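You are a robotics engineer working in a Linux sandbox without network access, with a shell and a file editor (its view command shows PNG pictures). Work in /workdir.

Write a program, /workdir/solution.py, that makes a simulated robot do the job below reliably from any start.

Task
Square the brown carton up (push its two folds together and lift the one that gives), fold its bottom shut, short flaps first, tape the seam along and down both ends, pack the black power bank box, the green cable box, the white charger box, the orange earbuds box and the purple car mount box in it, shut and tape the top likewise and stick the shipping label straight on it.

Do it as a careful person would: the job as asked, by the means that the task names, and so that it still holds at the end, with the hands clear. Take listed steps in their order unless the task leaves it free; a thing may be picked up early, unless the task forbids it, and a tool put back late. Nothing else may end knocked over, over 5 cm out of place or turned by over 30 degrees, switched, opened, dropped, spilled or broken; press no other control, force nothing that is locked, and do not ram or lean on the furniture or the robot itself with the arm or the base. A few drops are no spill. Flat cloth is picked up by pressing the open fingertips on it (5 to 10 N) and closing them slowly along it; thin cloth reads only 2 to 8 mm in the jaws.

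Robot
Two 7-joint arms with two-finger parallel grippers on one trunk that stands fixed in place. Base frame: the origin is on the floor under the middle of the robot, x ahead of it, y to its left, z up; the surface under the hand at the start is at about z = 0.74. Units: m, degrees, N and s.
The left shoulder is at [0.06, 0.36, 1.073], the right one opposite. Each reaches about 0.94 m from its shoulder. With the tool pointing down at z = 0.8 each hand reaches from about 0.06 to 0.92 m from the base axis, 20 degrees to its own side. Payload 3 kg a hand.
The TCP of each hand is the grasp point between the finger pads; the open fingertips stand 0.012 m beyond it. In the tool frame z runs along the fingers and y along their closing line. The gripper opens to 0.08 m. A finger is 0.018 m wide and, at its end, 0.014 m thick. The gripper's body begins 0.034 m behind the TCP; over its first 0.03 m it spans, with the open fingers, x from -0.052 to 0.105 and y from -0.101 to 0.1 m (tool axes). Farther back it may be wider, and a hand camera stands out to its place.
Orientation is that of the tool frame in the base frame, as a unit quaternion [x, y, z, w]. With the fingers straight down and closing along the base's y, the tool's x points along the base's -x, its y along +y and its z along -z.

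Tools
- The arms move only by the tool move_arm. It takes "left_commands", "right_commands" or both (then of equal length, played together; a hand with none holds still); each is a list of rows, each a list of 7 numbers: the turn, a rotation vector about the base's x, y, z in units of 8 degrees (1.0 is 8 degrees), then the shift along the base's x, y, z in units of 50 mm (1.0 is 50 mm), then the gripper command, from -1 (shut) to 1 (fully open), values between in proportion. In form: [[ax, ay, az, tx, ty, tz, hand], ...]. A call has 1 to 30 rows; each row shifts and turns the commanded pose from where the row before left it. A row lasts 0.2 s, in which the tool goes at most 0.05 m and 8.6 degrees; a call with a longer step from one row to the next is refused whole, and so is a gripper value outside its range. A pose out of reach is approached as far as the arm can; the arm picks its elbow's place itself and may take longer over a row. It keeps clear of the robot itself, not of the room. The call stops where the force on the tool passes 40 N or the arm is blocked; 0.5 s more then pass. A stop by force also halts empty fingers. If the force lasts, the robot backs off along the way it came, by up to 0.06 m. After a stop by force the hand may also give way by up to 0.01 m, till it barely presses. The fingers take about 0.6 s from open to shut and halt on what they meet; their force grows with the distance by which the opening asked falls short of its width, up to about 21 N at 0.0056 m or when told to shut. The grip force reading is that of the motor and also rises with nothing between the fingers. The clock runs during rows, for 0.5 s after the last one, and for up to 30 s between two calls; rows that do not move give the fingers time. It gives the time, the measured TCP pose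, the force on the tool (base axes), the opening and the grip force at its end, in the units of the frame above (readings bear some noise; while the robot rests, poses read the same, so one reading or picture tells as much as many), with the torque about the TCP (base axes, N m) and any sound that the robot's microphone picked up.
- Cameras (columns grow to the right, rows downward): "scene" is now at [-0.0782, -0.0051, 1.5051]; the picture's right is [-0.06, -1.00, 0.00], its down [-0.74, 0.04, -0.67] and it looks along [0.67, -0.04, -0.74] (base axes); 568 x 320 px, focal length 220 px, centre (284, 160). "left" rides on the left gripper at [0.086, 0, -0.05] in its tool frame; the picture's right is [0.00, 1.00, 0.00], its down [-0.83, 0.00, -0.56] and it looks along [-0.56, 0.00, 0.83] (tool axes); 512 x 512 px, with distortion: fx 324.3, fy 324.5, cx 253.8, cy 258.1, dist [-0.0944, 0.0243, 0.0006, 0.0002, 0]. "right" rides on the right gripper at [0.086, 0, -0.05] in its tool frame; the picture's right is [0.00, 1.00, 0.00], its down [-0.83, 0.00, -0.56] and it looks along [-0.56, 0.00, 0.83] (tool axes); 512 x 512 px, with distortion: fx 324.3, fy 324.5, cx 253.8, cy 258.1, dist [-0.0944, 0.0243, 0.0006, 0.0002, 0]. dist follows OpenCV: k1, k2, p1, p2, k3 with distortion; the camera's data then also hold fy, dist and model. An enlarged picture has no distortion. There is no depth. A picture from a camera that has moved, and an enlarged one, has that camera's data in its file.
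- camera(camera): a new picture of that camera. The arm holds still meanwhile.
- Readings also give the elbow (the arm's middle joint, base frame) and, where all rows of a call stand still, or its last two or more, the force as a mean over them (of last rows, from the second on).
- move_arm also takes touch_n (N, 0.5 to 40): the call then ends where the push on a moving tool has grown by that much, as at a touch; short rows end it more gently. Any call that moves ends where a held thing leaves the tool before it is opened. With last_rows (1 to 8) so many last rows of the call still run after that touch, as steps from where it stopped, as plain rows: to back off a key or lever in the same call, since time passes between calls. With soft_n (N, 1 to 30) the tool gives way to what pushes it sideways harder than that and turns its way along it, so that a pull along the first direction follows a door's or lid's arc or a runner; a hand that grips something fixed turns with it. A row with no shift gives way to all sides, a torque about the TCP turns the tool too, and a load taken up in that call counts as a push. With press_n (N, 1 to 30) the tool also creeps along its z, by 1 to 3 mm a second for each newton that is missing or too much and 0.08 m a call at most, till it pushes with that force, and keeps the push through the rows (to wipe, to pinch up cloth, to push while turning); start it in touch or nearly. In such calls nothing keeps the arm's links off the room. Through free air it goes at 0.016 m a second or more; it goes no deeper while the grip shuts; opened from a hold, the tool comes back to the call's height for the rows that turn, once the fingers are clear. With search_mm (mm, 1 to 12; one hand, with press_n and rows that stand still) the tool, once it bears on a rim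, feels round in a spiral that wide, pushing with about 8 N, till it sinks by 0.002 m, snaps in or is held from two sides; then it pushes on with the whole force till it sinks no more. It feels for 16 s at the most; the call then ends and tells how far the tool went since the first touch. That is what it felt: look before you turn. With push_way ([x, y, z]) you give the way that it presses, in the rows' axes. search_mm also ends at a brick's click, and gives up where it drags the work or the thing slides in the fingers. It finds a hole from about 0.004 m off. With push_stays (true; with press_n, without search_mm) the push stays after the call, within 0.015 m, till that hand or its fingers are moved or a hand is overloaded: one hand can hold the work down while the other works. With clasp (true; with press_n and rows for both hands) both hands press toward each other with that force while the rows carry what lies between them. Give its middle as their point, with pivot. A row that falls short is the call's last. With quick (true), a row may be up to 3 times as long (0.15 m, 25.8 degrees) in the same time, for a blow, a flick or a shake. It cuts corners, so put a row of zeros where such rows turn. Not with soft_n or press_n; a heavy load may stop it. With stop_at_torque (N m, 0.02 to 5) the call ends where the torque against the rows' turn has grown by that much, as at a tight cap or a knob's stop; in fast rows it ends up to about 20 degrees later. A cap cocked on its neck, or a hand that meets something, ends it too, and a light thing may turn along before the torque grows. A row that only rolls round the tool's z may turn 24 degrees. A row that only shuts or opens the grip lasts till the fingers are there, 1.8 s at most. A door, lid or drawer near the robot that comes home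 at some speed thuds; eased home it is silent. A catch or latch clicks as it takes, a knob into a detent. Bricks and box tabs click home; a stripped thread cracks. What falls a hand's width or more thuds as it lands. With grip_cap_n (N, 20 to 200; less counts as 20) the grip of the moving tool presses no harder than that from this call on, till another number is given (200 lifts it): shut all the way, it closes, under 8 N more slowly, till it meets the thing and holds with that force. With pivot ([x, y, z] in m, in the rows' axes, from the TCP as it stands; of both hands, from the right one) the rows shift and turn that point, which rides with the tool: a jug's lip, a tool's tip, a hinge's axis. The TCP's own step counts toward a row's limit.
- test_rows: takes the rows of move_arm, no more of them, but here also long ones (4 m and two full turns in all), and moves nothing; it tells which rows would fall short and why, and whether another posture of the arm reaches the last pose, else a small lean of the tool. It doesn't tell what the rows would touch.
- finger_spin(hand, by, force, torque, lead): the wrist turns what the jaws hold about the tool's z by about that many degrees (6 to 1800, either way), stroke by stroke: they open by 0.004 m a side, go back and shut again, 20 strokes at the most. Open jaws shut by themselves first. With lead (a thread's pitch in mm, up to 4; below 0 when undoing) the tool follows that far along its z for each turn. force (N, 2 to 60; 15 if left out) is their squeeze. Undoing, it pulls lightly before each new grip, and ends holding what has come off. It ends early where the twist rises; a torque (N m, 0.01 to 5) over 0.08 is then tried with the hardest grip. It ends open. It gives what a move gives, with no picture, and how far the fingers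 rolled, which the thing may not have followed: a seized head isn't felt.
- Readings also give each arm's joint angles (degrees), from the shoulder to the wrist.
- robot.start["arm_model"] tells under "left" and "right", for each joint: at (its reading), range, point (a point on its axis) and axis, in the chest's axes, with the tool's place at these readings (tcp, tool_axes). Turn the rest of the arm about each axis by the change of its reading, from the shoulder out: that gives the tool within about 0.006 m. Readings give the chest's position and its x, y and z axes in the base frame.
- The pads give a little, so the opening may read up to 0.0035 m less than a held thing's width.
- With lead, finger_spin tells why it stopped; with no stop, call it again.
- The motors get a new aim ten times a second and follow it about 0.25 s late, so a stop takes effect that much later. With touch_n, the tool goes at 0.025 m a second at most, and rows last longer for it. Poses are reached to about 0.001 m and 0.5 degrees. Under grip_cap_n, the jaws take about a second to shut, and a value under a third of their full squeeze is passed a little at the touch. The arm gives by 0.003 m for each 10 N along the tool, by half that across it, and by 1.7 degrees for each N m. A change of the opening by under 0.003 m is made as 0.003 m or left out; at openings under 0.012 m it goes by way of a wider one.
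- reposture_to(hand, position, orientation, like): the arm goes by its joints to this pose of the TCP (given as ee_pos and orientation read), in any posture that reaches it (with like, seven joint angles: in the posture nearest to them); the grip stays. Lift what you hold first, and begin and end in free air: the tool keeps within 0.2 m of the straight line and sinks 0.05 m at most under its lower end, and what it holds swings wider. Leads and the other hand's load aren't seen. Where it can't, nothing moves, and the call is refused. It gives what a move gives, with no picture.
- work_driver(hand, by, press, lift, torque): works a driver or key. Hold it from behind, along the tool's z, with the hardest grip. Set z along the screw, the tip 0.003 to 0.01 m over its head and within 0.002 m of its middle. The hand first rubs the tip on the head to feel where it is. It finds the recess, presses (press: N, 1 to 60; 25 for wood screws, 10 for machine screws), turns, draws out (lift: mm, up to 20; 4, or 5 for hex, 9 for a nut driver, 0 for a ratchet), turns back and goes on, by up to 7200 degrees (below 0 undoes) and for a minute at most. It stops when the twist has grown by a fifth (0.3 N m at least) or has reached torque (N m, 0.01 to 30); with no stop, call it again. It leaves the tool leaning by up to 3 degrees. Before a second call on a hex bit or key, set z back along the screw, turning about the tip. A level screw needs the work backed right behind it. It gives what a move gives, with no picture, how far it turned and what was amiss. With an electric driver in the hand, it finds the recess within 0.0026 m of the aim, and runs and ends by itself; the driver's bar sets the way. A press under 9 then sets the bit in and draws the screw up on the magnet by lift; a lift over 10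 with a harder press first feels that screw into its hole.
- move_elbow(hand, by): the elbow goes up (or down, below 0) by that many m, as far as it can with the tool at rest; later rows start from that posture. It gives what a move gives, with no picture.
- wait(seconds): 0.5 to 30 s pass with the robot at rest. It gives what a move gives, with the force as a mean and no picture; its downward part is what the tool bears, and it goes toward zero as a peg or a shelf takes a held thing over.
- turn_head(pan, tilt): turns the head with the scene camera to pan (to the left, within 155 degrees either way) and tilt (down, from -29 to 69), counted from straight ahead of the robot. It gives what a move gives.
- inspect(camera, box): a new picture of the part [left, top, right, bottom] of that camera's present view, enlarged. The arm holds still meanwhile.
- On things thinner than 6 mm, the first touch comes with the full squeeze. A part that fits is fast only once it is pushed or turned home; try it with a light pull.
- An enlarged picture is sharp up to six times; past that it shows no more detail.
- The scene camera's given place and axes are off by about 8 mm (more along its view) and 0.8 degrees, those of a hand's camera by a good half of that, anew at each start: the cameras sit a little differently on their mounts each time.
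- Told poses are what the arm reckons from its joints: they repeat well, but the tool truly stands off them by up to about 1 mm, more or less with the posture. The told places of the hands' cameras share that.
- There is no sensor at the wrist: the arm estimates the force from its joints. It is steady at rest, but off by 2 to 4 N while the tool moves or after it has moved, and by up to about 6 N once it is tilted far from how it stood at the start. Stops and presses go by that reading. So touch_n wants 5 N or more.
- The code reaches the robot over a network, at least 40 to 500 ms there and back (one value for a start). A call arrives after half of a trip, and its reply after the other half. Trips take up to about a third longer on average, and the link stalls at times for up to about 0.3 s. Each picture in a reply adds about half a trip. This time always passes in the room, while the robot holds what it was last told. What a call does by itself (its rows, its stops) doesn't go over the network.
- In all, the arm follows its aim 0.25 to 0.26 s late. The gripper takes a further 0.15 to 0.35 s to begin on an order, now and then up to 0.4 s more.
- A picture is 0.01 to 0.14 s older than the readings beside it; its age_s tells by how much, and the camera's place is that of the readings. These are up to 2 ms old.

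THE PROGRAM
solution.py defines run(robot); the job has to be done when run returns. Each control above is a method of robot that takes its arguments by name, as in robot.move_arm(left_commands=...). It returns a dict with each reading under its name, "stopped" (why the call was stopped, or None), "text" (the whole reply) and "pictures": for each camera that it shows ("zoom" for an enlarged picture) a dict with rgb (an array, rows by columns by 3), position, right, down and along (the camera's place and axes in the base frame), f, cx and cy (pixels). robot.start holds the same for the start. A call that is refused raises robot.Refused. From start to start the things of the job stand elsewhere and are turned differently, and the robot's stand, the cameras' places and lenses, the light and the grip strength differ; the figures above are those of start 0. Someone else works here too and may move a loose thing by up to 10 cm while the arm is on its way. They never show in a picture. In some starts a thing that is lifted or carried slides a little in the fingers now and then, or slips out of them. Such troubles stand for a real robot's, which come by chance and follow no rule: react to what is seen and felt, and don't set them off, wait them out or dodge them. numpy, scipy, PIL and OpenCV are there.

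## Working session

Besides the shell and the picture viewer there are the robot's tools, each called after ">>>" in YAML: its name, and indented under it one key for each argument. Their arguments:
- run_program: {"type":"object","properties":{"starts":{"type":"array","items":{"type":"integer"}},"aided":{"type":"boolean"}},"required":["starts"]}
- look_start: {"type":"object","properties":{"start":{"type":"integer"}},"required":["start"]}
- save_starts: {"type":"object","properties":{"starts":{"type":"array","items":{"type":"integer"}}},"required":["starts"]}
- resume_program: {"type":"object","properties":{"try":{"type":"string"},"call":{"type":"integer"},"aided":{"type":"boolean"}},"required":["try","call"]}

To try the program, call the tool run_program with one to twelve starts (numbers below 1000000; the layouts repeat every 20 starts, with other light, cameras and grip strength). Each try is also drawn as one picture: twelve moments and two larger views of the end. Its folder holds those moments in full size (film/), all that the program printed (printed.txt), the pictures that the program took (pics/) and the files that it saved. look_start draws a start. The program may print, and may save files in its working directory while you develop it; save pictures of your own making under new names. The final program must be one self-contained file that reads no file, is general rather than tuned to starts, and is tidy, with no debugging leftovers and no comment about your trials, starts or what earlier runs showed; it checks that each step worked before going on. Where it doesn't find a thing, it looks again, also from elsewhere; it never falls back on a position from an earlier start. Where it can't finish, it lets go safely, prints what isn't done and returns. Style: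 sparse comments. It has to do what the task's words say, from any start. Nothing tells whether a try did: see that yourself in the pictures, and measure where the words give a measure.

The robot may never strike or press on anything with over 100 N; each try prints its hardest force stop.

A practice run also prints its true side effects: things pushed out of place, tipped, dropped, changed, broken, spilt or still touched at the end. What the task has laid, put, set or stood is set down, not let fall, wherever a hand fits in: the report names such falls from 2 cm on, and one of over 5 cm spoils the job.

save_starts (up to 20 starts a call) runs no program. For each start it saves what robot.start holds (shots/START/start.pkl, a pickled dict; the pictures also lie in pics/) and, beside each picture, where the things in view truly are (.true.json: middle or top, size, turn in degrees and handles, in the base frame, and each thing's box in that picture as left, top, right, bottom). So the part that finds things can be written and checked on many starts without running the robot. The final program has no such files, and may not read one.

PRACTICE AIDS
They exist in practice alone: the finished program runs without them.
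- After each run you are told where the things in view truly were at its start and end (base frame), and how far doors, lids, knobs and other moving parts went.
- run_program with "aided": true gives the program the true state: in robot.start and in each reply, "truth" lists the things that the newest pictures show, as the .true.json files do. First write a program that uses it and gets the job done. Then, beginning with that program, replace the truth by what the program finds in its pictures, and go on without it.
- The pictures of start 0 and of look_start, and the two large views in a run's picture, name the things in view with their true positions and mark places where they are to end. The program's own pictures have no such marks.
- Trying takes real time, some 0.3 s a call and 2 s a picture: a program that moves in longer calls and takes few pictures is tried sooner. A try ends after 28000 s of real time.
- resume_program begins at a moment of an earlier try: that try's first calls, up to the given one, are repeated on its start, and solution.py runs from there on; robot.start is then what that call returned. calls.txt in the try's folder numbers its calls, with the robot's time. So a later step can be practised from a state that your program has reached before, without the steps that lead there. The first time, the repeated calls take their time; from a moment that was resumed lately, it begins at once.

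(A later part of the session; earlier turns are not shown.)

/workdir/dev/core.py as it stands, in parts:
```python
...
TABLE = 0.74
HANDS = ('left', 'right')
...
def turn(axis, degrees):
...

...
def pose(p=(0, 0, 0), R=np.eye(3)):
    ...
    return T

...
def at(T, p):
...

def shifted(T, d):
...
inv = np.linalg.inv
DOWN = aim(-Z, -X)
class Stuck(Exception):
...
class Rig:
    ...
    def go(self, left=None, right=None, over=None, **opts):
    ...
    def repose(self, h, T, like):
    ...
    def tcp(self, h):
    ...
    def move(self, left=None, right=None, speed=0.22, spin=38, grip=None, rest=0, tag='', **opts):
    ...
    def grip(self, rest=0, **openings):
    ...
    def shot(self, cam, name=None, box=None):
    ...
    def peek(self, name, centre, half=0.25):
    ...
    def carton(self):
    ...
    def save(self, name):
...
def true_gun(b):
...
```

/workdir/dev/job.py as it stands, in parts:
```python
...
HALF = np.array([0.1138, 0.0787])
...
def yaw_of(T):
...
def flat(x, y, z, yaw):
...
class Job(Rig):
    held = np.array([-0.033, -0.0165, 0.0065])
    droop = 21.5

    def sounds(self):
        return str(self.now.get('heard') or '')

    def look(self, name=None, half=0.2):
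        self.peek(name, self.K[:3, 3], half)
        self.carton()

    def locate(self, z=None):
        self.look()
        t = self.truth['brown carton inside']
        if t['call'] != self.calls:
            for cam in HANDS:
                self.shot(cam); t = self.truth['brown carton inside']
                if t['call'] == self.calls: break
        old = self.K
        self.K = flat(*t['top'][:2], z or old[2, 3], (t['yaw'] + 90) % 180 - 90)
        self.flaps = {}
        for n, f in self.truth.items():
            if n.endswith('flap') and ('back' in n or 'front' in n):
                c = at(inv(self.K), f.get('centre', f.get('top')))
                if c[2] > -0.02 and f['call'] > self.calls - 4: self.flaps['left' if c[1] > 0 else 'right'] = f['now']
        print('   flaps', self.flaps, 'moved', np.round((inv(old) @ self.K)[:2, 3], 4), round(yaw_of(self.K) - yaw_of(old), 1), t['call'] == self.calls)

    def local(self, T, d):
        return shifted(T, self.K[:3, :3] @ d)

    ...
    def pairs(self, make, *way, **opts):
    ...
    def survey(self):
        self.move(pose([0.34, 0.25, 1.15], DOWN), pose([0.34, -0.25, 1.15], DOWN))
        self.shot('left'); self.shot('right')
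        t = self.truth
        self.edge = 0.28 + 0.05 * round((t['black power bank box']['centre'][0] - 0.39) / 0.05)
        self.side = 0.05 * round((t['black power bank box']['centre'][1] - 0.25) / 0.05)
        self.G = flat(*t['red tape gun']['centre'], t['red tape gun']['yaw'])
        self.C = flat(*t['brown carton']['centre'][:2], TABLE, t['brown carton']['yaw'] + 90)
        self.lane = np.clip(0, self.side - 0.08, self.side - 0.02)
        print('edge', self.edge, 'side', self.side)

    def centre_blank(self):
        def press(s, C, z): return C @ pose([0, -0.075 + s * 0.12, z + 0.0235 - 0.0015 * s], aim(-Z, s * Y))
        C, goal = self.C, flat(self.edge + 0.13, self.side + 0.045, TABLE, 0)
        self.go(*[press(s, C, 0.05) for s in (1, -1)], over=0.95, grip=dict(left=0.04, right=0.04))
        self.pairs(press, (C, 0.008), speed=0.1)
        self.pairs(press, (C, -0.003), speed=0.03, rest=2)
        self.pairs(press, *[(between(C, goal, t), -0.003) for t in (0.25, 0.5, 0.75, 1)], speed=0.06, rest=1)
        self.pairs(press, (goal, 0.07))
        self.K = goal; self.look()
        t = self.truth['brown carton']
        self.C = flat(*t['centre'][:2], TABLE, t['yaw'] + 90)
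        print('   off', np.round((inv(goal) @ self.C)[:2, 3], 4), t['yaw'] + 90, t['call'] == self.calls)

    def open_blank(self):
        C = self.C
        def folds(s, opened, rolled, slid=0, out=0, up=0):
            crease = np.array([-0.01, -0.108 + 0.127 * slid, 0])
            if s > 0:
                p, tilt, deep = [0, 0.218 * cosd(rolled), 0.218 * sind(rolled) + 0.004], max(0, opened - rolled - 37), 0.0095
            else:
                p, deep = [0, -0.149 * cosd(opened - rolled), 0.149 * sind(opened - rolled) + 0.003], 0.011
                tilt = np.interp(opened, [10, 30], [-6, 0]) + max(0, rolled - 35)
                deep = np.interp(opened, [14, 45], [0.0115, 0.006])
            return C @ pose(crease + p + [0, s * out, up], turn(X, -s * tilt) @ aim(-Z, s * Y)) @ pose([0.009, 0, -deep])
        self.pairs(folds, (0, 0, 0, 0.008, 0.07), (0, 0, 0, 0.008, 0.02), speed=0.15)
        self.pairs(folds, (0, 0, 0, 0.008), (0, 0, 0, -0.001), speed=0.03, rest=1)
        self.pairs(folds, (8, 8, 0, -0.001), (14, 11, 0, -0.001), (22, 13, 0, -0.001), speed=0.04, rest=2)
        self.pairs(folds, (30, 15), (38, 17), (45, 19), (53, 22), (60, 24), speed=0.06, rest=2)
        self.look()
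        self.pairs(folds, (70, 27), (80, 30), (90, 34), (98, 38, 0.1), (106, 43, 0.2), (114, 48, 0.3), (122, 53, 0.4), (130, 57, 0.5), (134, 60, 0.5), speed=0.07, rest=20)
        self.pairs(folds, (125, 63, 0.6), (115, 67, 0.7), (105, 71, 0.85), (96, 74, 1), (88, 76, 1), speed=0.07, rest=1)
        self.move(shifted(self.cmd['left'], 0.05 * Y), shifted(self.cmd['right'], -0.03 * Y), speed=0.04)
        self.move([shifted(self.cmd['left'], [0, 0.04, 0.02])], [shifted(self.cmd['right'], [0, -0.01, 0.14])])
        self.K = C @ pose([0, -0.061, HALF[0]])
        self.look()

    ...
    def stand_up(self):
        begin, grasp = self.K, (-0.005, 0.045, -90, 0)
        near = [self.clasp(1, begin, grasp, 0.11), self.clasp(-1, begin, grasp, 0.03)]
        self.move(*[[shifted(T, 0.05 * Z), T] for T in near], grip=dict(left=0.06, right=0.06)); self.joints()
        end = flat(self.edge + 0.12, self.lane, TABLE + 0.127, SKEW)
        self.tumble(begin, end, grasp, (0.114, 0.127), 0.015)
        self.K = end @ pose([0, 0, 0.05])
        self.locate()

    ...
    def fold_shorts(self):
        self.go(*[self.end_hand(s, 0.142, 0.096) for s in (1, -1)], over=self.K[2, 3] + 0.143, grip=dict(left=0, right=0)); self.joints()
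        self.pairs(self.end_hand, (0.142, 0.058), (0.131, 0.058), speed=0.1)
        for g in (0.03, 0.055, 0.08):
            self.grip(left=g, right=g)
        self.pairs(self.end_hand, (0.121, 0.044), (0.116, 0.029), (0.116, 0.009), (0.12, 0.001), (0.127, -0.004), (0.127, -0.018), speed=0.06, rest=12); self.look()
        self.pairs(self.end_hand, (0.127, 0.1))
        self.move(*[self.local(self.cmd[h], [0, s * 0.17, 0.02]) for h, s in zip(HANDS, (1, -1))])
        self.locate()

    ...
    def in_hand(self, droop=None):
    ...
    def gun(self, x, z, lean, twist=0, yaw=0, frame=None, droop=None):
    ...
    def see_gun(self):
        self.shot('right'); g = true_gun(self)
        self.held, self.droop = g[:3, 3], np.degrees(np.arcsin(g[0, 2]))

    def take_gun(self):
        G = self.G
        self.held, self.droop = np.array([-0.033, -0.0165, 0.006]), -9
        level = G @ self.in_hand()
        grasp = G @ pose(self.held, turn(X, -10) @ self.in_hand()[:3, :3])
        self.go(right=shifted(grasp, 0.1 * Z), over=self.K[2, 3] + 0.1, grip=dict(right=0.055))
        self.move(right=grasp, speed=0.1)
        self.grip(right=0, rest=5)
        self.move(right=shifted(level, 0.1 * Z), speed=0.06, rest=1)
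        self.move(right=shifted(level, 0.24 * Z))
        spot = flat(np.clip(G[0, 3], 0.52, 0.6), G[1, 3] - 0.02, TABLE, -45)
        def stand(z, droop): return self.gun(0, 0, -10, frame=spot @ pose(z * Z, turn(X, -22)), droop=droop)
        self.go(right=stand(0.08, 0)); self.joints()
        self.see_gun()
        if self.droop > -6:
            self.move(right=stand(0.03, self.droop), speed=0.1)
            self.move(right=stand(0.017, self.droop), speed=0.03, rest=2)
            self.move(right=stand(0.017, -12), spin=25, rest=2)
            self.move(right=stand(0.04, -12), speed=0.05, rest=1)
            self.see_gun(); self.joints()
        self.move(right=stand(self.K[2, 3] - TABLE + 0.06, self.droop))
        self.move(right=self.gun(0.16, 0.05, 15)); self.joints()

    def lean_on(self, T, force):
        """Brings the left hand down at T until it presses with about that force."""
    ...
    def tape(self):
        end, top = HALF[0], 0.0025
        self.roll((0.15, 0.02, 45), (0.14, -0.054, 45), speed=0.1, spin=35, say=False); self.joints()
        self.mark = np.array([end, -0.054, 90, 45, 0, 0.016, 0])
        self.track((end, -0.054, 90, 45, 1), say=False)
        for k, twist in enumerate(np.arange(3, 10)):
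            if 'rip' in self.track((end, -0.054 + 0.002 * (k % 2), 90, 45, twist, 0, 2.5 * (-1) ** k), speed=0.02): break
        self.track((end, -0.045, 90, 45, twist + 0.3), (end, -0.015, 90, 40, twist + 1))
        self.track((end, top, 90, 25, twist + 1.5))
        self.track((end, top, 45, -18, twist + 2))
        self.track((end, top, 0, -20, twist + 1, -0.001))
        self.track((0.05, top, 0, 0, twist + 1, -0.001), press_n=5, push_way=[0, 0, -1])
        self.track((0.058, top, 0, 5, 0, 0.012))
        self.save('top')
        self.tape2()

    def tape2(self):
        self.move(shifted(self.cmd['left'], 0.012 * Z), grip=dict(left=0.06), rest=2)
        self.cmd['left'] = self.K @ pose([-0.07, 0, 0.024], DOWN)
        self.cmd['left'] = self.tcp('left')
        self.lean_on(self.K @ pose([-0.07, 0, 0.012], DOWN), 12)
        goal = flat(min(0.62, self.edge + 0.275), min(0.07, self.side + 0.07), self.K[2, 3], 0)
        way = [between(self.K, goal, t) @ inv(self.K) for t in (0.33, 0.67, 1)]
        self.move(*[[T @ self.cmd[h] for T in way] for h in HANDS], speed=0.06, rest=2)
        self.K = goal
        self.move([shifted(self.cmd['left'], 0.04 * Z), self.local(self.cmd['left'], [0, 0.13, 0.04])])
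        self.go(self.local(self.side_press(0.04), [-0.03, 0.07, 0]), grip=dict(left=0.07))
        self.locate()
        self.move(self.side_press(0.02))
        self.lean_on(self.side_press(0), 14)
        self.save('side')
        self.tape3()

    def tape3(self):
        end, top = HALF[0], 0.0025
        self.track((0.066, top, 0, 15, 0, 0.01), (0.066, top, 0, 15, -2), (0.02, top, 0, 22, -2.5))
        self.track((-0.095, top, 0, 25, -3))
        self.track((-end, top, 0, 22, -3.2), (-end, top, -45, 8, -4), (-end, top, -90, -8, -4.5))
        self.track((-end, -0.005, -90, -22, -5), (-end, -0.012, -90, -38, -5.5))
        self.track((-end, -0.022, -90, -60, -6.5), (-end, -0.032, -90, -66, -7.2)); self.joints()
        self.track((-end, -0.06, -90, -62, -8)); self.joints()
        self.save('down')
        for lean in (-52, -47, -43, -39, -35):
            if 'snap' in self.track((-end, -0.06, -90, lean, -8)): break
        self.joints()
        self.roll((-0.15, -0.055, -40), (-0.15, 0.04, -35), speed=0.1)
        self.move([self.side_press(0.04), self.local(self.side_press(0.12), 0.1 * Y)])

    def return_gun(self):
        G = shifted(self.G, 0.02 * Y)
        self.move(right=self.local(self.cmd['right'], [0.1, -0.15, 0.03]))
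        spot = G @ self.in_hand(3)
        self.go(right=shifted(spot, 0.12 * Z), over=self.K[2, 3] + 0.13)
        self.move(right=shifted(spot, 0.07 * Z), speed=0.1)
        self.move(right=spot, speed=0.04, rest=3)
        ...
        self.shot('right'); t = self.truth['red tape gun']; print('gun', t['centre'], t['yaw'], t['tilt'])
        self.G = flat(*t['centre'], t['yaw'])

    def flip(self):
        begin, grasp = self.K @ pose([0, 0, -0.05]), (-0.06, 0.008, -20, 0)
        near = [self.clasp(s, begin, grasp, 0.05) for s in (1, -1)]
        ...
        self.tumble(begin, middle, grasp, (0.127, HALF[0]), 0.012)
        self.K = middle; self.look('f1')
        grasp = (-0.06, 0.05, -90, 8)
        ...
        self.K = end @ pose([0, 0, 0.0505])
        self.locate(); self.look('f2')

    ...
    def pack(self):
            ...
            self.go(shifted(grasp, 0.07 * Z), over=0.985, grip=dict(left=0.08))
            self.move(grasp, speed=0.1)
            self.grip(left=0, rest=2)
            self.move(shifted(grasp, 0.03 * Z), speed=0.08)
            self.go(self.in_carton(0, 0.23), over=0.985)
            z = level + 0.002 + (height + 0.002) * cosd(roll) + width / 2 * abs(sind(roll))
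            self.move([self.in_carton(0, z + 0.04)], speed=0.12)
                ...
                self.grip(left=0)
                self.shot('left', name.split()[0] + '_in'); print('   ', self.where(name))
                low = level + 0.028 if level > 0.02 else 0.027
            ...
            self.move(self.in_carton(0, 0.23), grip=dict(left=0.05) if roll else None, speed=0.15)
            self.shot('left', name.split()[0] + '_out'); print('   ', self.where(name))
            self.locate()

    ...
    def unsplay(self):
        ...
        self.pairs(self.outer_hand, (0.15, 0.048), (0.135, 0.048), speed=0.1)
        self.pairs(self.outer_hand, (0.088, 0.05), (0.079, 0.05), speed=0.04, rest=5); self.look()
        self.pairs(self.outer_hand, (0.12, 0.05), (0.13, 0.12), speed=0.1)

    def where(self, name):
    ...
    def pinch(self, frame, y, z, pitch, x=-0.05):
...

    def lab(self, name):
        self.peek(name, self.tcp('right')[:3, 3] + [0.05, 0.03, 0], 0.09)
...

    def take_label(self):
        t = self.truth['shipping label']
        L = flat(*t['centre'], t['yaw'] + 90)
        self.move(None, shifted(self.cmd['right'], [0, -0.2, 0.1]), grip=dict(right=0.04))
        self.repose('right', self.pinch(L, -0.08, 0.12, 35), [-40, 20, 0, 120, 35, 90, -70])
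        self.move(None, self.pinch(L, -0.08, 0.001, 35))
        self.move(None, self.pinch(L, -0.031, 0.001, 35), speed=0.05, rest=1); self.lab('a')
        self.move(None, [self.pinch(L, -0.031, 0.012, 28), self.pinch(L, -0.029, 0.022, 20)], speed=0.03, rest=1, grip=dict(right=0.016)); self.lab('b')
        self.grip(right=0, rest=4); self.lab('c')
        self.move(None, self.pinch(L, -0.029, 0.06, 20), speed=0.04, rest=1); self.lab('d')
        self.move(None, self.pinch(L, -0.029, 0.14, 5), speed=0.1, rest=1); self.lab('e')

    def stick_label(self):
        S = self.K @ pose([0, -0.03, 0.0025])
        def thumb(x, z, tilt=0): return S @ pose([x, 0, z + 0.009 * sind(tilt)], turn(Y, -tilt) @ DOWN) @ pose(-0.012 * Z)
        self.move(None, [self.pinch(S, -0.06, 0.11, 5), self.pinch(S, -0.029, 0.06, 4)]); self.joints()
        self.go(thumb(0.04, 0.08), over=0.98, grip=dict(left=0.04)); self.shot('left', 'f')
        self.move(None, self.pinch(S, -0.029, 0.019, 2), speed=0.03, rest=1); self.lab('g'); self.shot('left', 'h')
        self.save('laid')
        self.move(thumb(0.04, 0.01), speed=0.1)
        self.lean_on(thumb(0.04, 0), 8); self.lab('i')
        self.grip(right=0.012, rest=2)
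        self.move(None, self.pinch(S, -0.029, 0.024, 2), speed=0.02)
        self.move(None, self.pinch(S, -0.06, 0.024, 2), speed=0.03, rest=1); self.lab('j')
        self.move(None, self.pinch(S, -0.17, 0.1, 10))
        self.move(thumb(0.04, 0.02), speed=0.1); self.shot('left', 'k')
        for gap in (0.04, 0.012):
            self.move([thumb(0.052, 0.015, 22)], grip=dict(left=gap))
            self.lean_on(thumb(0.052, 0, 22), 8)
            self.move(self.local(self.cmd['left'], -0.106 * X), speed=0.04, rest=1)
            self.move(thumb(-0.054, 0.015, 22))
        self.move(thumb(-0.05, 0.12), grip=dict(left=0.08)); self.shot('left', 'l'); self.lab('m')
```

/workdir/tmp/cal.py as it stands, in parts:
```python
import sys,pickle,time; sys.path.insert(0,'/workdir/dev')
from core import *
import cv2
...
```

```bash
cd /workdir
python - <<'E'
s=open('dev/job.py').read()
s=s.replace("""    def locate(self, z=None):
        self.look()
        t = self.truth['brown carton inside']
        if t['call'] != self.calls:
            for cam in HANDS:
                self.shot(cam); t = self.truth['brown carton inside']
                if t['call'] == self.calls: break
        old = self.K
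        self.K = flat(*t['top'][:2], z or old[2, 3], (t['yaw'] + 90) % 180 - 90)
""","""    def record(self, tag, cams=('scene', 'left', 'right'), centre=None, half=0.17):
        pics, first = [], self.calls
        for cam in cams:
            if isinstance(cam, str):
                p = dict(self.peek(None, self.K[:3, 3] if centre is None else centre, half) if cam == 'scene' else self.shot(cam))
            p['cam'], p['tcp'] = cam, np.eye(4) if cam == 'scene' else self.tcp(cam)
            pics.append(p)
        state = dict(tag=tag, pics=pics, truth={n: t for n, t in self.truth.items() if t['call'] > first}, K=self.__dict__.get('K'), tcp={h: self.tcp(h) for h in HANDS},
                     joints={h: self.now[h + '_joint angles'] for h in HANDS}, gap={h: self.gap(h) for h in HANDS})
        pickle.dump(state, open(f'rec_{first:03d}_{tag}.pkl', 'wb'))
        return state['truth']

    def locate(self, z=None):
        seen = self.record(sys._getframe(1).f_code.co_name); self.carton()
        t = self.truth['brown carton inside']
        old = self.K
        if 'brown carton inside' in seen:
            self.K = flat(*t['top'][:2], z or old[2, 3], (t['yaw'] + 90) % 180 - 90)
        elif 'brown carton' in seen:
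            t = seen['brown carton']; yaw = (t['yaw'] + 90) % 180 - 90
            F = flat(*t['centre'][:2], z or old[2, 3], yaw)
            self.K = F @ pose([0, -0.076 * np.sign((inv(old) @ F)[1, 3]), 0])
""")
s=s.replace("from core import *","import sys\nfrom core import *")
a=s.index("        self.move(pose([0.34, 0.25, 1.15], DOWN)"); b=s.index("        t = self.truth\n        self.edge")
s=s[:a]+"""        def view(s, x, y, z, yaw, pitch): return pose([x, s * y, z], turn(Z, -s * yaw) @ turn(Y, pitch) @ DOWN)
        self.pairs(view, (0.38, 0.45, 1.15, 0, 0)); self.record('survey', HANDS)
        for c in ([0.6, 0.25, 0.76], [0.6, -0.25, 0.76], [0.85, 0.05, 0.85]):
            self.record('survey', ['scene'], np.array(c), 0.2)
        for v in [(0.58, 0.33, 1.07, 170, 15), (0.55, 0.3, 1.05, 90, 25), (0.5, 0.3, 1.05, 45, -15), (0.52, 0.3, 1.05, 0, 25), (0.38, 0.2, 1.15, 0, 0)]:
            self.go(view(1, *v), view(-1, *v)); self.record('survey', HANDS)
"""+s[b:]
s=s.replace("""        self.go(*[press(s, C, 0.05) for s in (1, -1)], over=0.95, grip=dict(left=0.04, right=0.04))
""","""        self.go(*[press(s, C, 0.1) for s in (1, -1)], over=0.95, grip=dict(left=0.04, right=0.04))
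        self.K = C; self.record('blank', half=0.22); t = self.truth['brown carton']
        old, C = C, flat(*t['centre'][:2], TABLE, t['yaw'] + 90); self.shift('blank', old, C)
        self.pairs(press, (C, 0.05))
""")
s=s.replace("""        self.pairs(press, (goal, 0.07))
        self.K = goal; self.look()""","""        self.pairs(press, (goal, 0.1))
        self.K = goal; self.record('blank', half=0.22)""")
s=s.replace("""        self.K = C @ pose([0, -0.061, HALF[0]])
        self.look()""","""        self.K = C @ pose([0, -0.061, HALF[0]])
        self.record('tube'); self.carton()""")
s=s.replace("self.K = middle; self.look('f1')","self.K = middle; self.record('onend'); self.carton()")
s=s.replace("self.locate(); self.look('f2')","self.locate()")
s=s.replace("rest=12); self.look()","rest=12)").replace("speed=0.04, rest=5); self.look()","speed=0.04, rest=5)").replace("speed=0.06, rest=2)\n        self.look()\n","speed=0.06, rest=2)\n")
s=s.replace("""    def local(self, T, d):""","""    def shift(self, name, old, new):
        d = np.linalg.norm((new - old)[:2, 3])
        if d > 0.004: self.events.append(f'{name} moved {d:.3f}'); print('   !!', self.events[-1])

    def local(self, T, d):""")
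s=s.replace("""        self.shot('right'); g = true_gun(self)""","""        self.record('inhand', ['scene', 'right'], at(self.tcp('right') @ inv(self.in_hand()), [0, 0, 0]), 0.19); g = true_gun(self)""")
s=s.replace("""        self.move(right=grasp, speed=0.1)
        self.grip(right=0, rest=5)""","""        self.record('gun', ['scene', 'right'], G[:3, 3]); t = self.truth['red tape gun']
        self.G = flat(*t['centre'], t['yaw']); self.shift('gun', G, self.G)
        grasp, level, G = self.G @ inv(G) @ grasp, self.G @ inv(G) @ level, self.G
        self.move(right=[shifted(grasp, 0.08 * Z), grasp], speed=0.1)
        self.move(grip=dict(right=0), rest=5, grip_cap_n=22)""")
s=s.replace("self.move(right=self.gun(0.16, 0.05, 15)); self.joints()","self.move(right=self.gun(0.16, 0.05, 15)); self.joints(); self.see_gun()")
s=s.replace("""            self.move(grasp, speed=0.1)
            self.grip(left=0, rest=2)""","""            self.record('box', ['left']); t = self.truth[name]
            old, B = B, flat(*t['centre'][:2], t['foot_top_z'][1] + 0.002, t['yaw'] + 90); self.shift(name, old, B)
            grasp = B @ inv(old) @ grasp
            self.move([shifted(grasp, 0.06 * Z), grasp], speed=0.1)
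            self.grip(left=0, rest=2)""")
s=s.replace("""            z = level + 0.002 + (height""","""            self.record('carried', ['left']); print('   in hand', np.round(at(inv(self.tcp('left')), self.truth[name]['centre']), 3))
            if abs(self.gap('left') - width) > 0.006: raise Stuck('lost ' + name)
            z = level + 0.002 + (height""")
s=s.replace("self.shot('left', name.split()[0] + '_in'); print","self.record('in', ['left']); print")
s=s.replace("""            self.shot('left', name.split()[0] + '_out'); print('   ', self.where(name))
            self.locate()""","""            self.locate(); print('   ', self.where(name))""")
s=s.replace("""        self.save('top')
""","").replace("""        self.save('side')
""","").replace("""        self.save('down')
""","")
s=s.replace("""        if say:
            self.shot('right')""","""        if say and self.spy:
            self.shot('right')""").replace("    droop = 21.5\n","    droop = 21.5\n    spy = False\n")
s=s.replace("""        self.G = flat(*t['centre'], t['yaw'])

    def flip""","""        self.G = flat(*t['centre'], t['yaw'])
        self.locate()

    def flip""")
a=s.index("    def lab(self, name)")
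s=s[:a]+'''    def take_label(self):
        t = self.truth['shipping label']
        L = flat(*t['centre'], t['yaw'] + 90)
        self.move(None, shifted(self.cmd['right'], [0, -0.2, 0.1]), grip=dict(right=0.04))
        self.record('label', ['scene', 'right'], L[:3, 3], 0.12); t = self.truth['shipping label']
        old, L = L, flat(*t['centre'], t['yaw'] + 90); self.shift('label', old, L)
        self.repose('right', self.pinch(L, -0.08, 0.12, 35), [-40, 20, 0, 120, 35, 90, -70])
        self.move(None, self.pinch(L, -0.08, 0.001, 35))
        self.move(None, [self.pinch(L, -0.031, 0.001, 35), self.pinch(L, -0.031, 0.011, 31)], speed=0.04, rest=1)
        self.grip(right=0, rest=3)
        self.move(None, self.pinch(L, -0.031, 0.06, 25), speed=0.04)
        self.move(None, self.pinch(L, -0.031, 0.14, 6), speed=0.1, rest=1)

    def stick_label(self):
        S = self.K @ pose([0, -0.03, 0.0025])
        def thumb(x, z): return S @ pose([x, 0, z + 0.012], DOWN)
        self.move(None, [self.pinch(S, -0.06, 0.11, 6), self.pinch(S, -0.031, 0.05, 6)]); self.joints()
        self.go(thumb(0.04, 0.11), over=0.98, grip=dict(left=0.04))
        self.record('heldlabel', ['scene', 'left'], half=0.12); t = self.truth['shipping label']
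        off = inv(S) @ flat(*t['centre'], t['yaw'] + 90); print('   label off', np.round(off[:3, 3], 3), yaw_of(off), t['tilt'])
        F = S @ inv(flat(*off[:2, 3], 0, yaw_of(off)))
        self.move(None, [self.pinch(F, -0.031, 0.05, 6), self.pinch(F, -0.031, 0.025, 6)], speed=0.03, rest=1)
        self.move(thumb(0.04, 0.01), speed=0.1)
        self.lean_on(thumb(0.04, 0), 8)
        self.move(None, self.pinch(F, -0.031, 0.031, 6), grip=dict(right=0.012), speed=0.01, rest=2)
        self.move(None, self.pinch(F, -0.065, 0.031, 6), speed=0.03, rest=1)
        self.move(None, self.pinch(F, -0.17, 0.1, 10))
        down = (inv(S) @ self.cmd['left'])[2, 3] - 0.012
        for gap, stations in ((0.04, (0.046, 0.023, 0, -0.023, -0.046)), (0.012, (-0.046, -0.015, 0.015, 0.046))):
            self.move(shifted(self.cmd['left'], 0.012 * Z), speed=0.06)
            self.grip(left=gap)
            for x in stations:
                self.move([thumb(x, 0.01), thumb(x, down)], speed=0.05, rest=2)
                self.move(thumb(x, 0.01), speed=0.06)
        self.move(thumb(0.03, 0.16), grip=dict(left=0.08)); self.record('end', ['scene', 'left'], half=0.12)
        t = self.truth['shipping label']; print('   label', np.round(at(inv(self.K), t['centre']), 3), t['yaw'] + 90 - yaw_of(self.K), t['tilt'])

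    STAGES = 'survey centre_blank open_blank stand_up fold_shorts fold_longs take_gun tape return_gun flip splay pack fold_shorts unsplay fold_longs take_gun tape return_gun take_label stick_label'.split()

    def chain(self, first=0, last=99):
        self.__dict__.setdefault('events', [])
        for k, name in list(enumerate(self.STAGES))[first:last + 1]:
            self.save(f's{k}')
            print('=====', k, name)
            try:
                getattr(self, name)()
            except (Stuck, self.robot.Refused) as e:
                print('\\n' * 900, 'FAILED', k, name, e, self.events); return
        print('\\n' * 1500, 'DONE', self.events)
'''
s=s.replace("self.pairs(self.outer_hand, (0.12, 0.05), (0.13, 0.12), speed=0.1)","self.pairs(self.outer_hand, (0.12, 0.05), (0.13, 0.12), speed=0.1)\n        self.locate()")
open('dev/job.py','w').write(s)
E
cat > solution.py <<'E'
import sys; sys.path.insert(0,'/workdir/dev')
from job import *
def run(robot):
    Job(robot).chain()
E
python -c "import sys; sys.path.insert(0,'dev'); import job"; df -h /workdir | tail -1
```

```text
/dev/vda        252G  2.2G   80G   3% /
```

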